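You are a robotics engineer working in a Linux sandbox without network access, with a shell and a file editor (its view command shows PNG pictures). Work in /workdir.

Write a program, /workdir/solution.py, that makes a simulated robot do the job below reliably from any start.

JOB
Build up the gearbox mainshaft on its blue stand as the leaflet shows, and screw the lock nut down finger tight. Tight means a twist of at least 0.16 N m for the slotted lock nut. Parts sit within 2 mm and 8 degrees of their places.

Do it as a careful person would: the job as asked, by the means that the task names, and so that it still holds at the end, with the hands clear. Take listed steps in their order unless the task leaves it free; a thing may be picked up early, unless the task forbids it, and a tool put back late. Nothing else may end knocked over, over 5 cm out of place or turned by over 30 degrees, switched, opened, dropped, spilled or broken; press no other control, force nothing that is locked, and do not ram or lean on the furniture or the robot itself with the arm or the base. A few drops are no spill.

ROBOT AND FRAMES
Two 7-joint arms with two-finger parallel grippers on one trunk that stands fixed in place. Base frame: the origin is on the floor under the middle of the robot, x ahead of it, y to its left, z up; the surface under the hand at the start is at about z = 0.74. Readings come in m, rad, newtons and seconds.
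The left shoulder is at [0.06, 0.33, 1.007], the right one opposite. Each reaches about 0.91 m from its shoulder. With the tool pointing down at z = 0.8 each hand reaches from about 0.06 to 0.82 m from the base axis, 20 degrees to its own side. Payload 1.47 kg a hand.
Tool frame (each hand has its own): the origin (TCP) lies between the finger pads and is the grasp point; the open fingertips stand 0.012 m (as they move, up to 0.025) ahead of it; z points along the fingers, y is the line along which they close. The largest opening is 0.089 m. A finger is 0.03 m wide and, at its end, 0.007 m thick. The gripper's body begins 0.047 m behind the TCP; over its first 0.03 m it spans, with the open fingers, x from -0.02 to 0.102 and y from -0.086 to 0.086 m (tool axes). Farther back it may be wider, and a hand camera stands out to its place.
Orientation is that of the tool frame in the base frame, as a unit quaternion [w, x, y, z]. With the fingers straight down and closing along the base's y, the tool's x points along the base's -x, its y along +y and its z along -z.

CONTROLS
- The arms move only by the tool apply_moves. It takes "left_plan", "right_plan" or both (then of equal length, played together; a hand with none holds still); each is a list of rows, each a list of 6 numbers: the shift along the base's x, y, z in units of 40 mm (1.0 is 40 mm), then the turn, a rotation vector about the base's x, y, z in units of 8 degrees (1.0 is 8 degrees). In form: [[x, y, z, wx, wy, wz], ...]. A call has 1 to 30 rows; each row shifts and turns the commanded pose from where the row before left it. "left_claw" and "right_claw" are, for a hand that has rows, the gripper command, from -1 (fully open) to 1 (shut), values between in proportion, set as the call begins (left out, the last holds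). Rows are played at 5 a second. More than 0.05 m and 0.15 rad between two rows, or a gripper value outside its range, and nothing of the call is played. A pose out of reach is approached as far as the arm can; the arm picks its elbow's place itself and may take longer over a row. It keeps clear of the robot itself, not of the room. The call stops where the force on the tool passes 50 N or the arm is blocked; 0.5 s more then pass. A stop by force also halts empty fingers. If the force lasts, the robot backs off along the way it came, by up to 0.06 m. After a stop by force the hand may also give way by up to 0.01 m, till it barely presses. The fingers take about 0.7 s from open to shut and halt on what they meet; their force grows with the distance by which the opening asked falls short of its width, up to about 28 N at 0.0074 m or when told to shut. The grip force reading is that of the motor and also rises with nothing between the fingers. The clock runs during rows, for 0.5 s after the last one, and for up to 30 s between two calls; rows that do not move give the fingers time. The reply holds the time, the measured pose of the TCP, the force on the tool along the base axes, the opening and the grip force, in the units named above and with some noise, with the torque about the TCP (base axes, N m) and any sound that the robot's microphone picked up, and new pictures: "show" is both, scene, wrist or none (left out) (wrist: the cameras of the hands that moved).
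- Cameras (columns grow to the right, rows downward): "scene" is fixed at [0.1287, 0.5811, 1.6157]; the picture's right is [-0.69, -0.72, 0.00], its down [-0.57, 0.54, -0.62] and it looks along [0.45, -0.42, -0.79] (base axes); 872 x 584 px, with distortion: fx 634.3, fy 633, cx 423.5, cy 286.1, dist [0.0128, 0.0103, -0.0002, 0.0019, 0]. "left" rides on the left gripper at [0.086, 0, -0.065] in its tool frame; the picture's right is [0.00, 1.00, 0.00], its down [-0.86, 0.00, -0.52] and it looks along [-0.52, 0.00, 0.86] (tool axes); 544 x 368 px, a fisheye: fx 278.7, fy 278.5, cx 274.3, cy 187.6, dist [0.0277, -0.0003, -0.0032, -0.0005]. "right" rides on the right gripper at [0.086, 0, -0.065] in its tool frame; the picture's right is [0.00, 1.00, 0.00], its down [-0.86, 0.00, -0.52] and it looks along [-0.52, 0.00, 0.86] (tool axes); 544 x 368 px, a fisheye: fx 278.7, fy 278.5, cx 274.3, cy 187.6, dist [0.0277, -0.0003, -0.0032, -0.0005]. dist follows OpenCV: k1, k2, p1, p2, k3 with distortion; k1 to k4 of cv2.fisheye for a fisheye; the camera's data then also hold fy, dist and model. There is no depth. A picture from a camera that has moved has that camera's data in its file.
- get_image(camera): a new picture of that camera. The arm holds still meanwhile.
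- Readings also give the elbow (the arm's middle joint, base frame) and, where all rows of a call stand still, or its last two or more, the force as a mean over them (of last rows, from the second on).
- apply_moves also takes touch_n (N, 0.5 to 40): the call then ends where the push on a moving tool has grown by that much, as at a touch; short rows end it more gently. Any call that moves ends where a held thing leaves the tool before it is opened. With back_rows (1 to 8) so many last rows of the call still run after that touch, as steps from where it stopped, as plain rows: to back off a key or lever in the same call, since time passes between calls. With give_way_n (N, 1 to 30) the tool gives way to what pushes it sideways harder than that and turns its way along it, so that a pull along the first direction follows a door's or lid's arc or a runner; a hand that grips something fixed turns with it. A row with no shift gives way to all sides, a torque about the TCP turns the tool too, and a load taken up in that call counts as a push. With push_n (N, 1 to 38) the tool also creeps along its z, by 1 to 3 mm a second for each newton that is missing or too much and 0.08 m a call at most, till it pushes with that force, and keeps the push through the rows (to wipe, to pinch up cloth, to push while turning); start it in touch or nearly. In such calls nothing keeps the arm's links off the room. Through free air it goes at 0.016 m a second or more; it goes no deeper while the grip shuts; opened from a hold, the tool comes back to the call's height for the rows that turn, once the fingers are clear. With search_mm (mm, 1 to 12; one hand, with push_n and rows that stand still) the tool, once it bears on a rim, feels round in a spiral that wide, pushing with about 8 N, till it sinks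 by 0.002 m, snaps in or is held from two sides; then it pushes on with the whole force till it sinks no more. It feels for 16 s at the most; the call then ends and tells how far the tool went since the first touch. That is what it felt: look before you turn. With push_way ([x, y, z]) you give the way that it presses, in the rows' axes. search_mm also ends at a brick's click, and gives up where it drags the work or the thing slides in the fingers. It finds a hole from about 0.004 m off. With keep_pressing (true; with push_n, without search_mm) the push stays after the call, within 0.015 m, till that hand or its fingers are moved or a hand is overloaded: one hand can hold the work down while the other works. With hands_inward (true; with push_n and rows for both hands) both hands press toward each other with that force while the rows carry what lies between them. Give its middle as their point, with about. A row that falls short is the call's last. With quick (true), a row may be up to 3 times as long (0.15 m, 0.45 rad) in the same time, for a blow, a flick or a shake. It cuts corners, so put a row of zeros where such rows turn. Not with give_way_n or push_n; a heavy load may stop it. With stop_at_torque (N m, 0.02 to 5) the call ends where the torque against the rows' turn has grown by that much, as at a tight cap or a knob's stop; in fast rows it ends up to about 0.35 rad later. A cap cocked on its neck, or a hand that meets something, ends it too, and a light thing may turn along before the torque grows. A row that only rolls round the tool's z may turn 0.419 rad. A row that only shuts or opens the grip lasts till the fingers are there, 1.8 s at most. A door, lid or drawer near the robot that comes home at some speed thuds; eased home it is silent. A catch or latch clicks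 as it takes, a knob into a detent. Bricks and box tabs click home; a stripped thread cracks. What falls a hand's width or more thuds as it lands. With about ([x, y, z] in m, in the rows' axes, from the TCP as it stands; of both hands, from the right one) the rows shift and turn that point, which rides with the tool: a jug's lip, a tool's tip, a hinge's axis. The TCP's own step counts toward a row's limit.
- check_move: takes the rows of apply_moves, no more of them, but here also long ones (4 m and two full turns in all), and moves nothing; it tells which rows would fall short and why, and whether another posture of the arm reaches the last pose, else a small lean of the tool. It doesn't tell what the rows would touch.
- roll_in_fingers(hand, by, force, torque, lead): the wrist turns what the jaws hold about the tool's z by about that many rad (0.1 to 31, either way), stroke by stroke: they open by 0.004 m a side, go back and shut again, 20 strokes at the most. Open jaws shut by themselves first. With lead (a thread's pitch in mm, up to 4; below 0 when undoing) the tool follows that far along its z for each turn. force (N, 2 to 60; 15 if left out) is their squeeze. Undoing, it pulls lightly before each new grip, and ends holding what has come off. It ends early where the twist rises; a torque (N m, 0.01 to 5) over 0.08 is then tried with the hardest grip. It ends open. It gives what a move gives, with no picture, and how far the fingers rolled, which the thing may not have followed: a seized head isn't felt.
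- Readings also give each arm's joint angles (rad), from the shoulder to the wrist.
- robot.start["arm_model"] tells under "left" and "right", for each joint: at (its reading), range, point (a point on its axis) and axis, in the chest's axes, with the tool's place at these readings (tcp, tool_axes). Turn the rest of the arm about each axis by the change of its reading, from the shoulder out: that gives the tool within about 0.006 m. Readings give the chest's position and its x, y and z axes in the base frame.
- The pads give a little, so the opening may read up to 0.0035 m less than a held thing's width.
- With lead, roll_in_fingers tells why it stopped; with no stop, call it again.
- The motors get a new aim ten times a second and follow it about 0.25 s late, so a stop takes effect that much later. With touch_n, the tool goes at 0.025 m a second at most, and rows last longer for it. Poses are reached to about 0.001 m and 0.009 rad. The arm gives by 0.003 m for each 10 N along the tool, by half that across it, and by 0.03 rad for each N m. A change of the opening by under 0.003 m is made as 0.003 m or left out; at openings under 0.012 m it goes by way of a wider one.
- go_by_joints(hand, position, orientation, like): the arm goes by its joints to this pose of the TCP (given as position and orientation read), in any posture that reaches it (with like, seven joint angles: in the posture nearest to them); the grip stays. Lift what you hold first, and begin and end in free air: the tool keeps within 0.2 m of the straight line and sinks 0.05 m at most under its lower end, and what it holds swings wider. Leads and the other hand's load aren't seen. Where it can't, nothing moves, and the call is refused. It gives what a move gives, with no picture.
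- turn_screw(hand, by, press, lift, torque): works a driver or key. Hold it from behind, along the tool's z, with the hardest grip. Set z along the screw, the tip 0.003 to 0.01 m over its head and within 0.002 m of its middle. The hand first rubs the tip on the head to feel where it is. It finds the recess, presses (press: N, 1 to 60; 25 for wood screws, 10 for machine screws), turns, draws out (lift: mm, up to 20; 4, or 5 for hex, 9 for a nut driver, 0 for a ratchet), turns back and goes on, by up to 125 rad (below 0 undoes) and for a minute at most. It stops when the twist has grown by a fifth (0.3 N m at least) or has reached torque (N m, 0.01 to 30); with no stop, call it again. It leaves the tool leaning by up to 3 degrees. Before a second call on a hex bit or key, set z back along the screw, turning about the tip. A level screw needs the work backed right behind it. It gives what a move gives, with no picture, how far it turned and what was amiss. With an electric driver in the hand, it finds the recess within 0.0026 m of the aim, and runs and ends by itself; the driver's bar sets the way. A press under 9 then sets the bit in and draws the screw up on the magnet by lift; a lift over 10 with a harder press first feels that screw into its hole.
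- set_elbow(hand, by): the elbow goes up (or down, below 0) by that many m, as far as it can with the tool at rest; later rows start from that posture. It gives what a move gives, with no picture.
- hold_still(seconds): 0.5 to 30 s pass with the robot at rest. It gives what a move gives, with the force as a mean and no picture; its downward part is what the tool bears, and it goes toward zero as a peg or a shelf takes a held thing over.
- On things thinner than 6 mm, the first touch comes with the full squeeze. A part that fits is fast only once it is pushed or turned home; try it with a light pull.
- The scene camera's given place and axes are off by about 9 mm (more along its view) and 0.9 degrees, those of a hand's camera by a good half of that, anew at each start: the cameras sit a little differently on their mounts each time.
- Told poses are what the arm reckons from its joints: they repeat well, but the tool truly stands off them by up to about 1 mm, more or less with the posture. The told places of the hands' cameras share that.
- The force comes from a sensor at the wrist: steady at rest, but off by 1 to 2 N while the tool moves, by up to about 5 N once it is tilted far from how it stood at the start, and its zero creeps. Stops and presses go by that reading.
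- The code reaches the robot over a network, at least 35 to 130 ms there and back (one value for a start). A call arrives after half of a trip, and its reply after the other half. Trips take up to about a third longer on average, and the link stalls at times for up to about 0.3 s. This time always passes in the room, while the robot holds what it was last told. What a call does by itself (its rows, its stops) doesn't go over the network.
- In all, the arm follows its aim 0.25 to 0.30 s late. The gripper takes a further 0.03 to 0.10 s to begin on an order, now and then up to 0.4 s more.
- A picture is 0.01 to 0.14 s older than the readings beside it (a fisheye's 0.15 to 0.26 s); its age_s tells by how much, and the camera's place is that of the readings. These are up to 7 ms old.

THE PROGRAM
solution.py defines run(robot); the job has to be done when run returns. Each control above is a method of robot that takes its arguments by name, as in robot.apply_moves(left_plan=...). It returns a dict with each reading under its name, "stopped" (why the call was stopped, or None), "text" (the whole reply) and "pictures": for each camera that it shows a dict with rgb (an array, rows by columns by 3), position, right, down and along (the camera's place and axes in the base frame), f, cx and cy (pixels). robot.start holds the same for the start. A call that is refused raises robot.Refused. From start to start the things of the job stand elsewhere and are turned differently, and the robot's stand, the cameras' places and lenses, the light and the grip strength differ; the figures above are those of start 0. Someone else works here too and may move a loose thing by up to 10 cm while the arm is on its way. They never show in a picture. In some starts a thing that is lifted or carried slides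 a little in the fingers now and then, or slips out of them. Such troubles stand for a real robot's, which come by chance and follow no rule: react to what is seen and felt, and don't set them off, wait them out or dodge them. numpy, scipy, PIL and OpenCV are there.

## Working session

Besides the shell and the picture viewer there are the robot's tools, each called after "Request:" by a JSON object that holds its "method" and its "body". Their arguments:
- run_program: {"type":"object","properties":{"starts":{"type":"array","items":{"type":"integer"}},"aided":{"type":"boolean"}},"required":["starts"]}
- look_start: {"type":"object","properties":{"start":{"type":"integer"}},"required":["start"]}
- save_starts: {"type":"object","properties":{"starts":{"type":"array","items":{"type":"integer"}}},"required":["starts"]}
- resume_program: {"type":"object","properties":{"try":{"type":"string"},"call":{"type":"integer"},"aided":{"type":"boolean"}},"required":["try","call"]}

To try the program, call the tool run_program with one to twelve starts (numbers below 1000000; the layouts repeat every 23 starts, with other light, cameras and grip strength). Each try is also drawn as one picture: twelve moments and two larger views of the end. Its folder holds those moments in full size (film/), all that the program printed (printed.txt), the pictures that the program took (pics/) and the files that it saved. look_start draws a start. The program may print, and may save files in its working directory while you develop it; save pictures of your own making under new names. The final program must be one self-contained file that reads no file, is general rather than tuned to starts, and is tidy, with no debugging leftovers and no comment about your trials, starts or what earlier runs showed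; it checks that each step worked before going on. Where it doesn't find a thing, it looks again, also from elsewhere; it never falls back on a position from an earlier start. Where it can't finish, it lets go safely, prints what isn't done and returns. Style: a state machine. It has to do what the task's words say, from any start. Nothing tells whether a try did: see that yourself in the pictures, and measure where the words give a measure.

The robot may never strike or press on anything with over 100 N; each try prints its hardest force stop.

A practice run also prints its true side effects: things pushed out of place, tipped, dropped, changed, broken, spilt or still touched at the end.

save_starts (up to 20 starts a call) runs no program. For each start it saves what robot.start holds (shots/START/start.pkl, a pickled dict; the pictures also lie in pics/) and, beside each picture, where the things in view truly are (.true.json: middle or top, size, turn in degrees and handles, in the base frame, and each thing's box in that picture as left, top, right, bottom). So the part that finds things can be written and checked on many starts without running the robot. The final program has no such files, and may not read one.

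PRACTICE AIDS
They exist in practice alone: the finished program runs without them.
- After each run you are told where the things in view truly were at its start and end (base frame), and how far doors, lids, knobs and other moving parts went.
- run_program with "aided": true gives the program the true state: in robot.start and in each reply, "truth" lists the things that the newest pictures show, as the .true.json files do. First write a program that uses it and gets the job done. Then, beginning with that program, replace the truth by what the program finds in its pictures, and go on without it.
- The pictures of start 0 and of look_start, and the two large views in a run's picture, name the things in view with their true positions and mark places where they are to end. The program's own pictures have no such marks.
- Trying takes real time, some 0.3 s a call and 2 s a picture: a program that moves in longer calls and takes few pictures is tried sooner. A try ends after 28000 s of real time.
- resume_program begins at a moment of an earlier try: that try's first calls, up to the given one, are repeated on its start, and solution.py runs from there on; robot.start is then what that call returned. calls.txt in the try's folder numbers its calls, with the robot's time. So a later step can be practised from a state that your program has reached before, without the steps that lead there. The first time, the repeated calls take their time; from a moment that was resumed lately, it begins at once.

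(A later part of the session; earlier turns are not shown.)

```bash
cd /workdir; ls; wc -l src/*.py; cat build.py; cat src/a_basics.py src/b_arm.py src/c_room.py
```

```text
__pycache__
build.py
built.py
cache
cal0.py
cam.py
col1.py
core0.py
data.py
exp0.py
exp1.py
kin0.py
lay.py
lib0.py
mont.py
o1.txt
o2.txt
pics
runs
shots
solution.py
src
start0
t1.py
t10.py
t11.py
t12.py
t13.py
t14.py
t15.py
t16.py
t17.py
t2.py
t3.py
t4.py
t5.py
t6.py
t7.py
t8.py
t9.py
tr.py
v
   82 src/a_basics.py
   71 src/b_arm.py
   82 src/c_room.py
  137 src/d_hand.py
   95 src/e_view.py
  206 src/f_fit.py
  113 src/g_chart.py
   80 src/h_grasp.py
  463 src/i_job.py
 1329 total
import glob,sys
parts=[open(f).read().strip('\n') for f in sorted(glob.glob('/workdir/src/*.py'))]
open('/workdir/built.py','w').write('\n\n\n'.join(parts)+'\n')
"""Builds up the gearbox mainshaft on its stand and screws the lock nut down finger tight.

The hand cameras calibrate themselves on a survey of the bench. Every part is a body of revolution
that is fitted to the pictures. The left hand takes each part with leaning fingers, so that the shaft
can pass the palm, threads it on and feels its height. Lengths are in m, angles in rad.
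"""
from dataclasses import dataclass
from itertools import product

import cv2
import numpy as np
from scipy import ndimage
from scipy.optimize import least_squares, linear_sum_assignment
from scipy.spatial.transform import Rotation

MM = 0.001
DEG = np.pi / 180
UP = np.array([0.0, 0.0, 1.0])
BENCH = 0.740
BOARD = BENCH + 0.008
PEG_SEAT = BENCH + 0.018
WIDEST = 0.0888
LENS = np.array([0.086, 0.0, -0.065])
LENS_AXES = np.array([[0.0, -0.8563, -0.5166], [1.0, 0.0, 0.0], [0.0, -0.5166, 0.8563]])


class Trouble(Exception):
    """A step did not come out as meant."""


def rot(vector):
    return Rotation.from_rotvec(vector).as_matrix()


def rotvec(matrix):
    return Rotation.from_matrix(matrix).as_rotvec()


def unit(v):
    return v / (np.linalg.norm(v, axis=-1, keepdims=True) + 1e-12)


def angle_between(a, b):
    return np.arccos(np.clip((unit(a) * unit(b)).sum(-1), -1, 1))


def level(heading):
    return np.array([np.cos(heading), np.sin(heading), 0.0])


def tilt_to(axis):
    """The shortest rotation that takes the vertical to this axis."""
    hinge = np.cross(UP, axis)
    hinge = unit(hinge) if np.linalg.norm(hinge) > 1e-9 else level(0)
    return rot(hinge * angle_between(UP, axis))


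def aim(heading, lean):
    """Tool axes with the camera on the side of `heading` and the fingers leaning that way."""
    return rot(UP * heading) @ rot([0, -lean, 0]) @ np.diag([1.0, -1.0, -1.0])


def fingertip(width):
    """How far the fingertips stand ahead of the TCP at this opening."""
    wide_open = 0.6448
    now = wide_open - (WIDEST - width) / 0.11
    return 0.012 + 0.055 * (np.sqrt(1 - now ** 2) - np.sqrt(1 - wide_open ** 2))


def maximise(score, spread, rounds=9, count=120):
    """Cross-entropy search round the origin. `score` gets many trials at once and whether to be coarse."""
    random = np.random.default_rng(0)
    mean, cover = np.zeros(len(spread)), np.diag(spread)
    for turn in range(rounds):
        trials = mean + random.standard_normal((count * (1 if turn else 3), len(mean))) @ cover.T
        trials[0] = mean
        scores = score(trials, turn < rounds / 2)
        best = np.argsort(-scores)[:count // 10]
        weights = np.log((len(best) + 1) / np.arange(1, len(best) + 1))
        mean = weights @ trials[best] / weights.sum()
        cover = np.linalg.cholesky(0.8 * np.cov(trials[best].T) + 0.2 * cover @ cover.T + 1e-14 * np.eye(len(mean)))
    return scores[best[0]], trials[best[0]]
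class Arm:
    """Kinematics of one arm, for many postures at once."""

    def __init__(self, start, side):
        model = start["arm_model"][side]
        chest, origin = np.array(start["chest axes"]).T, np.array(start["chest position"])
        self.at, self.limits = np.array(model["at"]), np.array(model["range"])
        self.points = np.array(model["point"]) @ chest.T + origin
        self.axes = unit(np.array(model["axis"]) @ chest.T)
        self.cross = np.array([np.cross(np.eye(3), axis) for axis in self.axes])
        self.tcp = chest @ model["tcp"] + origin
        self.tool = rot(rotvec(chest @ np.array(model["tool_axes"]).T))
        self.low, self.high = self.limits[:, 0] + 0.6, self.limits[:, 1] - 0.6
        self.low[3], self.high[3], self.low[5] = 0.8, 2.7, 0.65

    def forward(self, q):
        """Tool position, tool axes, and a point and the axis of each joint."""
        R, shift = np.tile(np.eye(3), (len(q), 1, 1)), np.zeros((len(q), 3))
        points, axes = [], []
        for point, axis, cross, turn in zip(self.points, self.axes, self.cross, (q - self.at).T[..., None, None]):
            points.append(R @ point + shift)
            axes.append(R @ axis)
            R = R @ (np.eye(3) + np.sin(turn) * cross + (1 - np.cos(turn)) * (cross @ cross))
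            shift = points[-1] - R @ point
        return R @ self.tcp + shift, R @ self.tool, np.stack(points, 1), np.stack(axes, 1)

    def strain(self, q):
        """Grows near joint limits, a straight elbow or a straight wrist."""
        return 4 * ((q - np.clip(q, self.low, self.high)) ** 2).sum(-1) + 0.25 * q[..., 2] ** 2

    def solve(self, p, R, q, steps=26):
        """Least strained postures for these poses, starting from q; also which of them are valid."""
        for step in range(steps):
            tcp, tool, points, axes = self.forward(q)
            error = np.hstack([p - tcp, 0.3 * rotvec(R @ tool.transpose(0, 2, 1))])
            jacobian = np.concatenate([np.cross(axes, tcp[:, None] - points), 0.3 * axes], 2)
            ease = 4 * (np.clip(q, self.low, self.high) - q)
            damping = 4.0 * (ease != 0) + 0.3
            damping[:, 2] += 0.25
            ease[:, 2] -= 0.25 * q[:, 2]
            weight = 10 ** min(2 + 0.4 * step, 5.5)
            normal = weight * jacobian @ jacobian.transpose(0, 2, 1) + damping[..., None] * np.eye(7)
            pull = weight * jacobian @ error[..., None] + ease[..., None] * (step < steps - 4)
            change = np.linalg.solve(normal, pull)[..., 0]
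            q = q + change * np.minimum(1, 0.4 / (abs(change).max(1, keepdims=True) + 1e-9))
        inside = ((q > self.limits[:, 0] + 0.1) & (q < self.limits[:, 1] - 0.1)).all(1)
        return q, inside & (np.linalg.norm(error, axis=1) < 0.5 * MM) & (q[:, 3] > 0.55) & (q[:, 5] > 0.25)

    def postures(self, p, R):
        """The best posture for each pose and its strain, which is infinite where there is none."""
        p, R = np.atleast_2d(p), R.reshape(-1, 3, 3)
        wrist = p - 0.25 * R[:, :, 2] - self.points[0]
        bearing = np.arctan2(wrist[:, 1], wrist[:, 0])
        heading = np.arctan2(R[:, 1, 0] + R[:, 0, 1], R[:, 0, 0] - R[:, 1, 1])
        turn = (heading - bearing + np.pi) % (2 * np.pi) - np.pi
        seeds = np.tile([0, 0.3, 0, 1.8, 0, 0.8, 0], (3, len(p), 1))
        seeds[..., 0] = bearing * self.axes[0, 2]
        seeds[..., 4] = np.array([-1.3, 0, 1.3])[:, None]
        seeds[..., 6] = -turn * self.axes[0, 2] - 0.8 * seeds[..., 4]
        q, valid = self.solve(np.tile(p, (3, 1)), np.tile(R, (3, 1, 1)), seeds.reshape(-1, 7))
        strain = np.where(valid, self.strain(q), np.inf).reshape(3, -1)
        return q.reshape(3, -1, 7)[strain.argmin(0), np.arange(len(p))], strain.min(0)

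    def links(self, q):
        """Balls (x, y, z, radius) that cover the forearm and the wrist."""
        tcp, tool, points, _ = self.forward(q)
        elbow, wrist = points[:, 3], points[:, 5]
        middles = [elbow + share * (wrist - elbow) for share in (0, 0.25, 0.5, 0.75, 1)]
        middles += [tcp - back * tool[:, :, 2] for back in (0.17, 0.21, 0.25)]
        radii = np.broadcast_to(np.array([0.075] * 5 + [0.05] * 3)[:, None], (len(q), 8, 1))
        return np.concatenate([np.stack(middles, 1), radii], 2)
CELL = 0.002
CORNER = np.array([0.21, -0.60])
GRID = CORNER + CELL * np.moveaxis(np.indices((420, 780)), 0, -1)


def look_up(chart, places):
    cells = np.moveaxis((places[..., :2] - CORNER) / CELL, -1, 0)
    return ndimage.map_coordinates(chart, cells, order=1, mode="nearest")


def box_points(xs, ys, zs, spacing):
    ticks = [np.linspace(a, b, int(np.ceil((b - a) / spacing)) + 1) for a, b in (xs, ys, zs)]
    return np.stack(np.meshgrid(*ticks), -1).reshape(-1, 3)


GRIPPER_BODY = np.vstack([
    box_points((-0.020, 0.028), (-0.030, 0.030), (-0.047, -0.047), 0.012),
    box_points((-0.022, 0.030), (-0.045, 0.045), (-0.095, -0.070), 0.026),
    box_points((-0.037, 0.037), (-0.040, 0.040), (-0.150, -0.120), 0.030),
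    box_points((-0.053, -0.030), (-0.016, 0.016), (-0.110, -0.075), 0.018),
    box_points((0.070, 0.102), (-0.014, 0.014), (-0.090, -0.058), 0.016),
    np.linspace([0.035, 0, -0.120], [0.075, 0, -0.085], 4)])


def finger_points(width):
    """Points, in tool axes, that outline each of the two fingers at this opening."""
    finger = np.array([(x, width / 2 + share * min(0.007 + 0.46 * back, 0.036), fingertip(width) - back)
                       for back in (0, 0.005, 0.011, 0.019, 0.028, 0.038, 0.050, 0.064)
                       for x in (-0.015, -0.005, 0.005, 0.015) for share in (0, 1)])
    return finger, finger * [1, -1, 1]


def gripper_points(width):
    return np.vstack([*finger_points(width), GRIPPER_BODY])


def placed(points, p, R):
    """Tool points in the base frame, for each of the poses."""
    return points @ np.swapaxes(R, -1, -2) + p[..., None, :]


@dataclass
class Prism:
    """An obstacle: a rounded rectangle that stands on the bench and reaches up to `top`."""
    middle: tuple
    top: float
    radius: float = 0.0
    half: tuple = (0.0, 0.0)
    yaw: float = 0.0

    def beside(self, points):
        """Level distance of the points from its sides; below zero within them."""
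        dx, dy, c, s = points[..., 0] - self.middle[0], points[..., 1] - self.middle[1], *level(self.yaw)[:2]
        u, v = abs(c * dx + s * dy) - self.half[0], abs(c * dy - s * dx) - self.half[1]
        return np.hypot(np.maximum(u, 0), np.maximum(v, 0)) + np.minimum(np.maximum(u, v), 0) - self.radius


@dataclass
class Room:
    """Obstacles: prisms, and a chart of the distance from whatever is tall."""
    prisms: list
    tall: np.ndarray = None

    def clearance(self, points, within=0.06):
        """Distance of each point from the nearest obstacle; below zero inside one, `within` at most."""
        flat = points.reshape(-1, 3)
        gap = np.full(len(flat), within)
        for prism in self.prisms:
            near = np.flatnonzero(flat[:, 2] < prism.top + within)
            near = near[abs(flat[near, 1] - prism.middle[1]) < np.hypot(*prism.half) + prism.radius + within]
            side, above = prism.beside(flat[near]), flat[near, 2] - prism.top
            distance = np.hypot(np.maximum(side, 0), np.maximum(above, 0)) + np.minimum(np.maximum(side, above), 0)
            gap[near] = np.minimum(gap[near], distance)
        if self.tall is not None:
            above = flat[:, 2] - np.where(flat[:, 1] > 0.58, 2.0, BENCH + 0.28)
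            gap = np.minimum(gap, np.maximum(look_up(self.tall, flat), above))
        return gap.reshape(points.shape[:-1])


TRUNK = Prism((0, 0), 1.4, radius=0.17)
UNEXPLORED = Room([Prism((0.6, 0.1), 0.92, half=(0.4, 0.9)), Prism((1.05, 0.1), 1.03, half=(0.2, 0.9)),
                   Prism((0.5, 0.9), 2.0, half=(1.0, 0.28))])
```

```bash
cd /workdir; cat src/d_hand.py src/e_view.py
```

```text
class Hand:
    """One arm with its gripper and camera. `held` is the part in its fingers, in tool axes."""

    def __init__(self, robot, side):
        self.robot, self.side = robot, side
        self.arm = Arm(robot.start, side)
        self.mount = None
        self.held = None
        self.read(robot.start)

    def read(self, reply):
        def reading(name):
            return np.array(reply[f"{self.side}_{name}"], float)

        self.p, self.q, self.width = reading("position"), reading("joint angles"), float(reading("width"))
        self.R = Rotation.from_quat(np.roll(reading("orientation"), -1)).as_matrix()
        self.force = reading("contact_force")
        self.stopped = reply["stopped"]
        self.fell_short = any("out of reach" in key for key in reply)

    def call(self, control, **arguments):
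        try:
            self.read(getattr(self.robot, control)(**arguments))
        except self.robot.Refused as refusal:
            raise Trouble(f"{control} was refused: {refusal}") from None
        if self.held and self.width < self.held.kind.diameter - 8 * MM:
            name, self.held = self.held.kind.name, None
            raise Trouble(f"the {name} slipped out of the fingers")

    def play(self, rows, **options):
        self.call("apply_moves", **{f"{self.side}_plan": np.array(rows).tolist()}, **options)

    def look(self):
        self.call("hold_still", seconds=0.5)
        picture = self.robot.get_image(camera=self.side)["pictures"][self.side]
        return View(picture, np.zeros(6) if self.mount is None else self.mount, self.width)

    def grip(self, width):
        self.held = None
        self.play([[0.0] * 6], **{f"{self.side}_claw": float(np.clip(1 - 2 * width / WIDEST, -1, 1))})

    def slide(self, p, R=None, step=0.03, touch=None):
        """Moves straight to a pose. With `touch` (N) a contact ends the move; tells whether none did."""
        shift, turn = p - self.p, np.zeros(3) if R is None else rotvec(R @ self.R.T)
        count = int(min(29, max(np.linalg.norm(shift) / step, np.linalg.norm(turn) / (4 * DEG)))) + 1
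        row = [*(shift / count / 0.04), *(turn / count / (8 * DEG))]
        self.play([row] * count, **({"touch_n": touch} if touch else {}))
        if self.fell_short or self.stopped and not touch:
            raise Trouble(f"a move fell short: {self.stopped or 'out of reach'}")
        return not self.stopped

    def settle(self, p, R):
        """Goes to a pose in free air and takes out what is left of the error."""
        for _ in range(4):
            if np.linalg.norm(p - self.p) < 0.4 * MM and np.linalg.norm(rotvec(R @ self.R.T)) < 0.4 * DEG:
                break
            self.slide(p, R, step=0.015)

    def outline(self, width=None):
        """Points, in tool axes, that outline the gripper and what it holds."""
        return np.vstack([gripper_points(width or self.width), *([self.held.outline()] if self.held else [])])

    def arm_gaps(self, q, room):
        balls = self.arm.links(q)
        return (room.clearance(balls[..., :3], 0.14) - balls[..., 3]).min(1)

    def gaps(self, q, room):
        """The least distance of arm, gripper and load from the obstacles, for each posture."""
        points = placed(self.outline(), *self.arm.forward(q)[:2])
        return np.min([room.clearance(points).min(1), TRUNK.beside(points).min(1), points[..., 2].min(1) - BENCH,
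                       self.arm_gaps(q, room)], 0)

    def raised(self, q):
        """The posture itself and postures higher up, each with its cost."""
        p, R = self.arm.forward(q[None])[:2]
        inward = -unit((p[0] - self.arm.points[0]) * [1, 1, 0])
        shifts = np.array([rise * (UP + pull * inward) for pull in (0, 0.7) for rise in (0.03, 0.06, 0.1, 0.15, 0.22)])
        higher, valid = self.arm.solve(p + shifts, np.repeat(R, len(shifts), 0), np.tile(q, (len(shifts), 1)))
        return [(0.0, q)] + list(zip(np.linalg.norm(shifts[valid], axis=1), higher[valid]))

    def route(self, goal, room):
        """Postures that lead to the goal clear of the obstacles, as low as may be."""
        margin = min(0.02, min(self.gaps(np.array([self.q, goal]), room)) - 4 * MM)

        def clear(a, b):
            return self.gaps(np.linspace(a, b, 3 + int(abs(a - b).max() / 0.06)), room).min() >= margin

        if clear(self.q, goal):
            return [goal]
        ups = [(cost, q) for cost, q in self.raised(self.q) if clear(self.q, q)]
        downs = [(cost, q) for cost, q in self.raised(goal) if clear(q, goal)]
        for _, up, down in sorted(((a + b, up, down) for a, up in ups for b, down in downs), key=lambda way: way[0]):
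            if clear(up, down):
                return [up, down, goal]
        middles, strain = self.arm.postures(np.tile(self.arm.points[0] * [1, 0.4, 0] + [0.42, 0, 1.08], (5, 1)),
                                            np.array([aim(heading * DEG, 0) for heading in (0, 50, -50, 100, -100)]))
        for middle in middles[np.isfinite(strain)]:
            up = next((q for _, q in ups if clear(q, middle)), None)
            down = next((q for _, q in downs if clear(middle, q)), None)
            if up is not None and down is not None:
                return [up, middle, down, goal]
        raise Trouble("there is no free way for the arm")

    def travel(self, p, R, room):
        """Goes to a pose through free air; with a part in the fingers, in short and gentle stages."""
        goal, strain = self.arm.postures(p, R)
        if not np.isfinite(strain[0]):
            raise Trouble("a pose is out of reach")
        for corner in self.route(goal[0], room):
            if abs(corner - self.q).max() < 0.01:
                continue
            way = self.arm.forward(np.linspace(self.q, corner, 9))[0]
            length = np.linalg.norm(np.diff(way, axis=0), axis=1).sum() + 0.12 * abs(corner - self.q).max()
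            stages = np.linspace(self.q, corner, 2 + int(length / (0.16 if self.held else 0.7)))[1:]
            for q, place, axes in zip(stages, *self.arm.forward(stages)[:2]):
                self.call("go_by_joints", hand=self.side, position=place.tolist(), like=q.tolist(),
                          orientation=np.roll(Rotation.from_matrix(axes).as_quat(), 1).tolist())
                if self.stopped:
                    raise Trouble(f"stopped on the way: {self.stopped}")

    def view_from(self, target, ways, distance, room):
        """Takes a picture of the target from the handiest of these directions, if any will do."""
        axes = np.array([aim(heading, lean) for heading in np.arange(0, 360, 20) * DEG
                         for lean in np.arange(-10, 61, 10) * DEG])
        sight = -np.einsum("wi,rij->wrj", ways, axes)
        pitch = np.arctan2(-sight[..., 0], sight[..., 2])
        way, turn = np.nonzero((abs(pitch - 19 * DEG) < 8 * DEG) & (abs(sight[..., 1]) < 0.55))
        if not len(way):
            return None
        p = target + distance * ways[way] - axes[turn] @ LENS
        q, strain = self.arm.postures(p, axes[turn])
        cost = strain + abs(q - self.q).max(1)
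        for best in np.argsort(cost)[:np.isfinite(cost).sum()]:
            if self.gaps(q[best][None], room)[0] > 0.025:
                self.travel(p[best], axes[turn[best]], room)
                return self.look()
        return None
def to_tones(rgb):
    """Brightness, blueness and greenness, all on a log scale."""
    red, green, blue = np.log(rgb + np.float32(12)).transpose(2, 0, 1)
    return np.dstack([(red + green + blue) / 3, blue - red, green - (red + blue) / 2])


class View:
    """One picture of a hand camera. `mount` corrects the told place (3) and axes (3) of the camera."""

    def __init__(self, picture, mount, width):
        self.rgb = np.ascontiguousarray(picture["rgb"])
        self.told_p = np.array(picture["position"], float)
        self.told_R = rot(rotvec(np.array([picture["right"], picture["down"], picture["along"]]).T))
        self.focal = np.array([picture["f"], picture["fy"]])
        self.middle = np.array([picture["cx"], picture["cy"]])
        self.bend = np.array([*picture["dist"][3::-1], 1.0])
        self.width = width
        tones = to_tones(self.rgb[::4, ::4]).reshape(-1, 3)
        self.wood = np.median(tones[tones[:, 1] < np.percentile(tones[:, 1], 12) + 0.17], 0)
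        self.remount(mount)

    def remount(self, mount):
        self.p, self.R = self.told_p + self.told_R @ mount[:3], self.told_R @ rot(mount[3:])
        rows, columns = np.indices(self.rgb.shape[:2])
        free = (np.hypot(columns - self.middle[0], rows - self.middle[1]) < 1.06 * self.focal[0]).astype(np.uint8)
        for finger in finger_points(self.width):
            outline = self.pixel((finger - LENS) @ LENS_AXES @ self.told_R.T + self.told_p)
            cv2.fillConvexPoly(free, cv2.convexHull(outline.astype(np.int32)), 0)
        self.free = cv2.erode(free, np.ones((7, 7), np.uint8), borderValue=0)

    def tones(self, points):
        """Tones at a grid of points, less those of the wooden bench, and whether the picture shows the points."""
        pixels = self.pixel(points).astype(np.float32)
        return np.dstack([to_tones(cv2.remap(self.rgb, pixels, None, cv2.INTER_CUBIC)) - self.wood,
                          cv2.remap(self.free, pixels, None, cv2.INTER_NEAREST)])

    def shows(self, place, radius=0.02):
        return self.tones(place + radius * np.array([[level(turn) for turn in np.arange(6) * np.pi / 3]]))[..., 3].all()

    def pixel(self, points):
        local = (points - self.p) @ self.R
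        aside = np.hypot(local[..., 0], local[..., 1]) + 1e-12
        angle = np.arctan2(aside, local[..., 2])
        return local[..., :2] * (angle * np.polyval(self.bend, angle ** 2) / aside)[..., None] * self.focal + self.middle

    def ray(self, pixels):
        """Directions, in camera axes, in which these pixels look."""
        flat = (pixels - self.middle) / self.focal
        angle = bent = np.linalg.norm(flat, axis=-1, keepdims=True)
        for _ in range(8):
            angle = bent / np.polyval(self.bend, angle ** 2)
        return np.concatenate([unit(flat) * np.sin(angle), np.cos(angle)], -1)

    def keypoints(self):
        grey = cv2.resize(cv2.cvtColor(self.rgb, cv2.COLOR_RGB2GRAY), None, fx=2, fy=2, interpolation=cv2.INTER_CUBIC)
        mask = cv2.resize(self.free, None, fx=2, fy=2)
        finder = cv2.SIFT_create(2000, contrastThreshold=0.01, enable_precise_upscale=True)
        points, looks = finder.detectAndCompute(grey, mask)
        pixels = np.array([point.pt for point in points]) / 2 - 0.25
        return self.ray(pixels), np.sqrt(looks / looks.sum(1, keepdims=True))


def calibrate(views):
    """The mount that makes rays to the same keypoint meet."""
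    features = [view.keypoints() for view in views]
    matches = []
    for i in range(len(views)):
        for j in range(i + 1, len(views)):
            likeness = features[i][1] @ features[j][1].T
            rows, best = np.arange(len(likeness)), likeness.argmax(1)
            second, first = np.sqrt(np.maximum(1 - np.partition(likeness, -2, 1)[:, -2:], 0)).T
            good = (first < 0.8 * second) & (likeness.argmax(0)[best] == rows)
            matches += [(i, j, *features[i][0][k], *features[j][0][best[k]]) for k in rows[good]]
    matches = np.array(matches)
    one, other = matches[:, :2].astype(int).T

    def meet(mount):
        R = np.array([view.told_R @ rot(mount[3:]) for view in views])
        p = np.array([view.told_p + view.told_R @ mount[:3] for view in views])
        a, b = np.einsum("nij,nj->ni", R[one], matches[:, 2:5]), np.einsum("nij,nj->ni", R[other], matches[:, 5:])
        base, normal = p[other] - p[one], np.cross(a, b)
        sine = np.linalg.norm(normal, axis=1)
        s, t = ((np.cross(base, ray) * normal).sum(1) / sine ** 2 for ray in (b, a))
        miss = (base * normal).sum(1) / sine / np.hypot(s, t) * views[0].focal[0]
        return miss, p[one] + a * s[:, None], (np.minimum(s, t) > 0.1) & (sine > 0.1)

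    mount = np.zeros(6)
    for gate, scale in ((25, 4), (6, 1), (2, 0.4), (1.2, 0.3)):
        miss, places, ahead = meet(mount)
        use = ahead & (abs(miss) < gate) & (abs(places[:, 2] - BENCH - 0.14) < 0.18) & (places[:, 0] < 1.1)
        if use.sum() < 60:
            raise Trouble("too few keypoints to calibrate the camera")
        mount = least_squares(lambda x: meet(x)[0][use], mount, loss="cauchy", f_scale=scale,
                              x_scale=[MM] * 3 + [0.003] * 3).x
    return mount
```

```bash
cd /workdir; cat src/f_fit.py src/g_chart.py
```

```text
RUN = 4


@dataclass(eq=False)
class Kind:
    """A body of revolution. Sizes are given in mm and kept in m."""
    name: str
    diameter: float
    bore: float
    height: float
    rims: tuple             # radii of the circles on the top face; the first two enclose a plain ring
    colour: tuple           # of that ring, as in View.tones
    skirts: tuple = ()      # radius and depth of lower circles that show on the near side
    teeth: float = 0.0      # how deep they are
    belt: tuple = None      # from and up to which height it has its full diameter
    splines: int = 0

    def __post_init__(self):
        self.belt = MM * np.array(self.belt or (0, self.height))
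        self.diameter, self.bore, self.height = MM * self.diameter, MM * self.bore, MM * self.height
        self.rims, self.skirts = MM * np.array(self.rims), MM * np.array(self.skirts).reshape(-1, 2)
        self.thin = self.height < 8 * MM
        self.edges, self.tangents, self.lengths = self.outline()
        toothed = np.hypot(*self.edges[:2]) > self.diameter / 2 - self.teeth * MM
        self.blur = np.float32(MM * (0.8 + 0.35 * self.teeth * toothed))

    def outline(self):
        """Short runs of edge points, for an eye on the side of +x and the top face at z = 0."""
        runs = []
        arcs = [(r, 0.8 * MM, 8, np.pi) for r in self.rims] + [(r, depth, 4, 1.35) for r, depth in self.skirts]
        for radius, depth, count, half in arcs:
            turn = (np.arange(count * RUN) + 0.5) / (count * RUN) * 2 * half - half
            ring = np.stack([np.cos(turn), np.sin(turn), 0 * turn], 1)
            runs += [(points * radius - UP * depth, np.cross(UP, points), 2 * half * radius / count)
                     for points in ring.reshape(count, RUN, 3)]
        for side in (-1, 1) if len(self.skirts) == 1 else ():
            radius, depth = self.skirts[0]
            runs.append((np.linspace([0, side * radius, -0.1 * depth], [0, side * radius, -0.9 * depth], RUN),
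                         np.tile(UP, (RUN, 1)), depth))
        edges, tangents, lengths = (np.array(column, np.float32) for column in zip(*runs))
        return edges.reshape(-1, 3).T, tangents.reshape(-1, 3).T, lengths


BRIGHT, GREY, BLACK = (0.1, 0.48, -0.06), (-0.25, 0.53, -0.07), (-0.7, 0.53, -0.07)
BRONZE, BRASS, RED = (0.0, -0.44, 0.03), (0.2, -0.15, 0.14), (-0.2, -0.28, -0.38)
THRUST_WASHER = Kind("bronze thrust washer", 48, 26, 3, (12.9, 23.8), BRONZE)
LARGE_NEEDLES = Kind("large needle bearing", 32, 25.5, 26, (12.8, 15.8), BRIGHT, [(15.6, 25.5)])
LARGE_GEAR = Kind("large gear", 65, 32, 26, (16, 20.9), BRIGHT, [(26, 6), (31, 9), (31.5, 25)], 4, belt=(0, 17))
SYNCHRO_RING = Kind("brass synchro ring", 52, 43, 6, (20.7, 25.2), BRASS, teeth=2)
HUB = Kind("splined hub", 50, 25, 16, (12, 24), BLACK, [(24.3, 15.5)], 2, splines=6)
SLEEVE = Kind("grooved sleeve", 60, 52, 21, (26.1, 29.7), BRIGHT, [(29.7, 21)], splines=18)
SMALL_NEEDLES = Kind("small needle bearing", 28, 21.5, 24, (10.5, 13.7), RED, [(13.6, 24)])
MEDIUM_GEAR = Kind("medium gear", 59, 28, 24, (13.9, 27.7), GREY, [(28.5, 15)], 4, belt=(8, 24))
SPACER = Kind("black spacer", 34, 22, 15, (11, 16.8), BLACK, [(16.7, 15)])
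SMALL_GEAR = Kind("small gear", 47, 21, 18, (9.8, 21.7), GREY, [(22.7, 17)], 4, splines=6)
BALL_BEARING = Kind("ball bearing", 40, 17, 12, (12, 16.8, 8.5, 19.7), BLACK)
STEEL_WASHER = Kind("steel washer", 32, 17, 2, (8.2, 15.8), BRIGHT)
LOCK_NUT = Kind("slotted lock nut", 32, 16, 12, (8.3, 15.6), BLACK, [(15.5, 12)])
SHAFT_TIP = Kind("shaft tip", 15, 0, 18, (2, 7.3), BRIGHT, [(7.5, 17)])

# The leaflet's order, with the height of each seat over the bench.
STEPS = [(THRUST_WASHER, 0.044), (LARGE_NEEDLES, 0.047), (LARGE_GEAR, 0.047), (SYNCHRO_RING, 0.067), (HUB, 0.073),
         (SLEEVE, 0.0706), (SYNCHRO_RING, 0.089), (SMALL_NEEDLES, 0.089), (MEDIUM_GEAR, 0.089), (SPACER, 0.113),
         (SMALL_GEAR, 0.128), (BALL_BEARING, 0.146), (STEEL_WASHER, 0.157), (LOCK_NUT, 0.159)]


def lowest(kind, middles, axes):
    """Height of the lowest point of a part."""
    upright = abs(axes[..., 2])
    aslant = np.sqrt(np.maximum(1 - upright ** 2, 0))
    rim = (kind.height / 2 - kind.belt[0]) * upright + kind.diameter / 2 * aslant
    return middles[..., 2] - np.maximum(rim, kind.height / 2 * upright + (kind.diameter / 2 - kind.belt[0]) * aslant)


def resting(kind, middles, axes):
    """Favours poses in which a part rests on the bench, on a board or, if it is thin, on a peg."""
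    low = lowest(kind, middles, axes)
    return -((low - np.clip(low, BENCH - MM, PEG_SEAT if kind.thin else BOARD)) / 0.012) ** 2


@dataclass(eq=False)
class Part:
    kind: Kind
    middle: np.ndarray
    axis: np.ndarray
    score: float = 0.0

    @property
    def foot(self):
        return self.middle - self.axis * self.kind.height / 2

    @property
    def tilt(self):
        return angle_between(self.axis, UP)

    @property
    def low(self):
        return lowest(self.kind, self.middle, self.axis)

    def moved(self, p, R):
        return Part(self.kind, p + R @ self.middle, R @ self.axis, self.score)

    def outline(self):
        ring = np.array([level(turn) for turn in np.arange(12) * 30 * DEG]) @ tilt_to(self.axis).T * self.kind.diameter / 2
        return np.vstack([self.foot + ring, self.foot, 2 * self.middle - self.foot + ring])

    def prism(self):
        radius = np.hypot(self.kind.diameter, self.kind.height * min(1, 2.5 * np.sin(self.tilt))) / 2
        return Prism(self.middle, 2 * self.middle[2] - self.low, radius)


def apart(a, b, half):
    """How much two tones differ: from 0 to 1, and 0.5 at a distance of `half`."""
    distance = np.sqrt(((a - b) ** 2) @ np.float32([1, 1.7, 3.8, 0]))
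    return distance / (distance + np.float32(half))


class Crops:
    """Small undistorted pictures of one place, cut from several views, to fit parts to."""
    SIZE, SPAN = 192, 0.11

    def __init__(self, views, place):
        self.eyes, self.scale = np.array([view.p for view in views]), self.SIZE / self.SPAN
        ticks = (np.arange(self.SIZE) - self.SIZE / 2) / self.scale
        lenses, tiles = [], []
        for view in views:
            along = unit(place - view.p)
            right = unit(np.cross(view.R[:, 1], along))
            down = np.cross(along, right)
            tiles.append(view.tones(place + ticks[None, :, None] * right + ticks[:, None, None] * down))
            zoom = np.linalg.norm(place - view.p) * self.scale
            lenses.append([zoom * right + self.SIZE / 2 * along, zoom * down + self.SIZE / 2 * along, along])
        self.lenses, self.sharp = np.array(lenses), np.vstack(tiles)
        self.soft = np.vstack([cv2.GaussianBlur(tile, (0, 0), 0.9 * MM * self.scale) for tile in tiles])

    def sample(self, pixels, soft):
        """Mean tones of each run of pixels, which are indexed by pose, view, coordinate and point."""
        poses, views = pixels.shape[:2]
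        columns = pixels[:, :, 0].reshape(poses * views, -1)
        rows = np.clip(pixels[:, :, 1], 0, self.SIZE - 1) + self.SIZE * np.arange(views, dtype=np.float32)[:, None]
        tones = cv2.remap(self.soft if soft else self.sharp, columns, rows.reshape(columns.shape), cv2.INTER_LINEAR)
        runs = cv2.resize(tones, (tones.shape[1] // RUN, len(tones)), interpolation=cv2.INTER_AREA)
        return runs.reshape(poses, views, -1, 4)

    def edges(self, kind, middles, axes, soft=False):
        """Tones outside and inside each run of edge points, whether the run shows, and the tones of the face."""
        to_eye = self.eyes - middles[:, None]
        up = axes[:, None] * np.sign((to_eye * axes[:, None]).sum(-1, keepdims=True))
        aside = unit(np.cross(up, to_eye))
        frame = (self.lenses @ np.stack([np.cross(aside, up), aside, up], -1)).astype(np.float32)
        origin = (self.lenses @ (up * kind.height / 2 - to_eye)[..., None]).astype(np.float32)
        points, tangents = frame @ kind.edges + origin, frame @ kind.tangents
        pixels = points[:, :, :2] / points[:, :, 2:]
        tangents = tangents[:, :, :2] - pixels * tangents[:, :, 2:]
        normals = np.stack([-tangents[:, :, 1], tangents[:, :, 0]], 2)
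        normals *= (kind.blur + np.float32(0.6 * MM * soft)) * np.float32(self.scale) / np.sqrt(
            normals[:, :, :1] ** 2 + normals[:, :, 1:] ** 2 + np.float32(1e-6))
        outer, inner = self.sample(pixels + normals, soft), self.sample(pixels - normals, soft)
        face = self.sample((pixels[..., :8 * RUN] + pixels[..., 8 * RUN:16 * RUN]) / 2, soft)
        weight = (face[..., 3:] > 0.95) + np.float32(1e-4)
        face = (face * weight).sum(2, keepdims=True) / weight.sum(2, keepdims=True)
        return outer, inner, np.minimum(outer[..., 3], inner[..., 3]) > 0.95, face

    def match(self, kind, middles, axes, soft):
        """How well the outline of this kind lies on edges in the pictures, at each pose."""
        outer, inner, shown, face = self.edges(kind, middles, axes, soft)
        evidence = apart(outer, inner, 0.4) - np.float32(0.25)
        plain = apart(outer[:, :, :16], face, 0.4) - apart(inner[:, :, :16], face, 0.4)
        evidence[..., :16] += plain * np.repeat(np.float32([-0.6, 0.6]), 8)
        strange = (((face[:, :, 0, :3] - kind.colour) / [0.5, 0.14, 0.06]) ** 2).sum(-1)
        return ((evidence * shown) @ kind.lengths / kind.lengths.sum() - 0.25 * strange / (strange + 8)).mean(1)

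    def judge(self, part):
        """How surely the part is of its kind: whole rims, a plain face of the right colour, walls below it."""
        kind, count = part.kind, 8 * len(part.kind.rims)
        outer, inner, shown, face = (tones[0] for tones in self.edges(kind, part.middle[None], part.axis[None]))
        contrast = np.where(shown, apart(outer, inner, 0.15), 0.4)
        rims = np.sort(contrast[:, :count].reshape(len(shown), -1, 8))[..., :3].mean()
        walls = contrast[:, count:].mean() - 0.6 if len(kind.skirts) else 0
        rough = np.where(shown[:, :16], apart(np.hstack([outer[:, :8], inner[:, 8:16]]), face, 0.15), 0.5).mean()
        strange = (((np.median(face[:, 0, :3], 0) - kind.colour) / [0.4, 0.12, 0.05]) ** 2).sum()
        return rims - 1.5 * max(0.3 - rims, 0) - rough + 0.6 * walls - 0.16 * np.log1p(strange)

    def fit(self, part, shift, tilt, prior=None, rounds=9):
        """The best pose near that of the part, about as far off as `shift` and `tilt`."""
        across = tilt_to(part.axis)[:, :2].T

        def poses(trials):
            axes = unit(part.axis + trials[..., 3:] @ across)
            return part.middle + trials[..., :3] + (part.axis - axes) * part.kind.height / 2, axes

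        def score(trials, soft):
            return self.match(part.kind, *poses(trials), soft) + (prior(part.kind, *poses(trials)) if prior else 0)

        value, best = maximise(score, [*np.broadcast_to(shift, 3), tilt, tilt], rounds)
        return Part(part.kind, *poses(best), value)

    def search(self, kind, place):
        """The best fit for a part of this kind that stands, leans or lies near the place."""
        guesses = [(BENCH + 0.005 + kind.height / 2, UP, 0.004, 0.17)]
        if kind.thin:
            guesses += [(PEG_SEAT + kind.height / 2, UP, (0.007, 0.007, 0.001), 0.01)]
        if kind.height > 0.7 * kind.diameter:
            guesses += [(BENCH + 0.003 + kind.diameter / 2, level(turn * np.pi / 4), 0.004, 0.2) for turn in range(4)]
        return max((self.fit(Part(kind, np.array([*place[:2], z]), axis), shift, tilt, resting)
                    for z, axis, shift, tilt in guesses), key=lambda part: part.score)
def mosaic(views, height):
    """The median tones of all views on a level plane, and how many views show each cell."""
    points = np.dstack([GRID, np.full(GRID.shape[:2], height)])
    layers = np.full((len(views), *points.shape), np.inf, np.float16)
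    for layer, view in zip(layers, views):
        tones = view.tones(points)
        shown = (tones[..., 3] > 0) & (np.linalg.norm(points - view.p, axis=-1) < 0.56)
        layer[shown] = tones[shown, :3]
    count = np.isfinite(layers[..., 0]).sum(0)
    layers.sort(0)
    middle = sum(np.take_along_axis(layers, (np.maximum(count - k, 0) // 2)[None, ..., None], 0)[0] for k in (0, 1))
    return np.where(count[..., None] > 0, middle.astype(np.float32) / 2, 0), count


def find_rectangle(chart, half, top, allowed):
    """The prism of about this size along whose outline the chart steps up the most."""
    along = np.linspace(-0.9, 0.9, 16)
    outline = np.vstack([np.stack([along * 0 + side, along][::order], 1) for side in (-1, 1) for order in (-1, 1)])
    normals = np.trunc(outline)

    def step(x, y, yaw, a, b, reach):
        ends = (outline * np.stack([a, b], 1)[:, None] + reach * np.array([-normals, normals])[:, None]) @ [1, 1j]
        ends = ends * np.exp(1j * yaw)[:, None] + (x + 1j * y)[:, None]
        inner, outer = look_up(chart, np.stack([ends.real, ends.imag], -1))
        return (inner - outer).mean(1)

    places = GRID[::5, ::5][(allowed & (ndimage.uniform_filter(chart, int(min(half) / CELL)) > 0.6))[::5, ::5]]
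    if not len(places):
        raise Trouble("the stand or a board is not in sight")
    trials = np.array([(x, y, yaw, *half) for x, y in places for yaw in np.arange(-90, 90, 10) * DEG])
    start = trials[np.argmax(np.hstack([step(*some.T, 0.014) for some in np.array_split(trials, 18)]))]
    change = maximise(lambda trials, soft: step(*(start + trials).T, 0.006 if soft else 0.002),
                      [0.005, 0.005, 0.06, 0.003, 0.003], 12)[1]
    x, y, yaw, a, b = start + change
    return Prism((x, y), top, half=(a, b), yaw=yaw)


def round_things(odd):
    """Places where something round stands out in a chart, and how clearly it does."""
    x, y = np.mgrid[-22:23, -22:23] * CELL
    radius, sector = np.hypot(x, y), np.arctan2(y, x) // (np.pi / 3) % 6
    response = 0
    for inner, outer in (0.006, 0.016), (0.011, 0.024), (0.019, 0.028), (0.016, 0.031):
        body, around = (radius > inner) & (radius < outer), (radius > outer + 0.004) & (radius < outer + 0.011)
        sectors = np.sort([cv2.filter2D(odd, -1, body * (sector == k) / body.sum() * 6) for k in range(6)], 0)
        inside = 0.5 * sectors.mean(0) + 0.5 * sectors[:2].mean(0)
        response = np.maximum(response, inside - 0.6 * cv2.filter2D(odd, -1, around / around.sum()))
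    peaks = (response == ndimage.maximum_filter(response, 15)) & (response > 0.15)
    return sorted(zip(GRID[peaks], response[peaks]), key=lambda site: -site[1])[:60]


class Bench:
    """What stands on the bench: the stand's plate, the boards, tall things, the parts and other small things."""

    def __init__(self, views, kinds, mistakes):
        tones, count = mosaic(views, BOARD)
        x, y = GRID[..., 0], GRID[..., 1]
        blue = ndimage.grey_closing(np.clip(tones[..., 1] / 0.25 - 2.4, 0, 1), 11)
        self.plate = find_rectangle(blue, (0.045, 0.052), BENCH + 0.013, (count > 1) & (x < 0.8))
        stand, pale = self.plate.beside(GRID), np.clip(tones[..., 1] / 0.3 - 0.3, 0, 1)
        self.boards = [find_rectangle(pale, (0.15, 0.098), BOARD, (stand < 0.3) & (x < 0.75) & (side > 0.1))
                       for side in (y - self.plate.middle[1], self.plate.middle[1] - y)]
        boards = np.minimum(*(board.beside(GRID) for board in self.boards))

        foreign = (pale > 0.5) & (boards > 0.006) & (stand > 0.006) | (count == 0) & ((y > 0.5) | (x > 0.7))
        foreign = ndimage.binary_opening(foreign, np.ones((5, 5)))
        labels, number = ndimage.label(foreign)
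        large = ndimage.sum(foreign, labels, np.arange(number + 1)) * CELL ** 2 > 0.007
        tall = ndimage.binary_opening(large[labels], np.ones((9, 9)))
        self.tall = np.float32(CELL * (ndimage.distance_transform_edt(~tall) - ndimage.distance_transform_edt(tall)))

        white, odd = np.median(tones[boards < -0.01], 0), 0
        for layer in tones, mosaic(views, BENCH + 0.023)[0]:
            share = np.where(abs(boards) < 0.012, np.clip(layer[..., 1] / white[1], 0, 1), boards < 0)[..., None]
            distance = np.linalg.norm((layer - share * white) * ([0.8, 2.5, 5] + share * [1, 0, 0]), axis=-1)
            odd = odd + np.clip(distance - 0.18, 0, 0.6)
        clear = (self.tall > np.where(y > 0.6, 0.03, 0.008)) & (stand > 0.002) & (abs(x - 0.6) < 0.37)
        sites = round_things(np.float32(odd * clear))
        self.parts = self.identify(views, sites, kinds, mistakes)
        self.clutter = [Prism(site, BENCH + 0.024, 0.013) for site, _ in sites
                        if all(part.prism().beside(site) > 0.008 for part in self.parts)]

    @staticmethod
    def identify(views, sites, kinds, mistakes):
        """Shares out the sites among the parts, so that all together fit best."""
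        fits = []
        for site, clearness in sites:
            place = np.array([*site, BENCH + 0.02])
            near = sorted((view for view in views if view.shows(place)), key=lambda v: np.linalg.norm(v.p - place))
            if len(near) < 2:
                continue
            crops = Crops(near[:5], place)
            for kind in dict.fromkeys(kinds):
                part = crops.search(kind, site)
                part.score = crops.judge(part) + 0.3 * min(clearness, 0.7) - 0.3 * min(part.tilt, 0.5) * (part.tilt < 1)
                part.score -= 0.15 * sum(wrong.kind is kind and wrong.prism().beside(part.middle) < 0 for wrong in mistakes)
                fits.append(part)
        groups = []
        for part in sorted(fits, key=lambda part: -part.score):
            group = next((g for g in groups if np.linalg.norm((g[None].middle - part.middle)[:2]) < 0.026), None)
            if group is None:
                groups.append(group := {None: part})
            group.setdefault(part.kind, part)
        scores = np.array([[group[kind].score if kind in group else -9 for group in groups] for kind in kinds])
        return [groups[j][kinds[i]] for i, j in zip(*linear_sum_assignment(-scores)) if scores[i, j] > -9]

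    def ground(self, part):
        """The height of the level ground that alone bears the part, or None if it is near an edge."""
        radius = part.prism().radius
        board, plate = min(board.beside(part.middle) for board in self.boards), self.plate.beside(part.middle)
        if board < -3 * MM:
            return PEG_SEAT if part.kind.thin and part.low > (BOARD + PEG_SEAT) / 2 - MM else BOARD
        return BENCH if min(board, plate) > radius + MM else None
```

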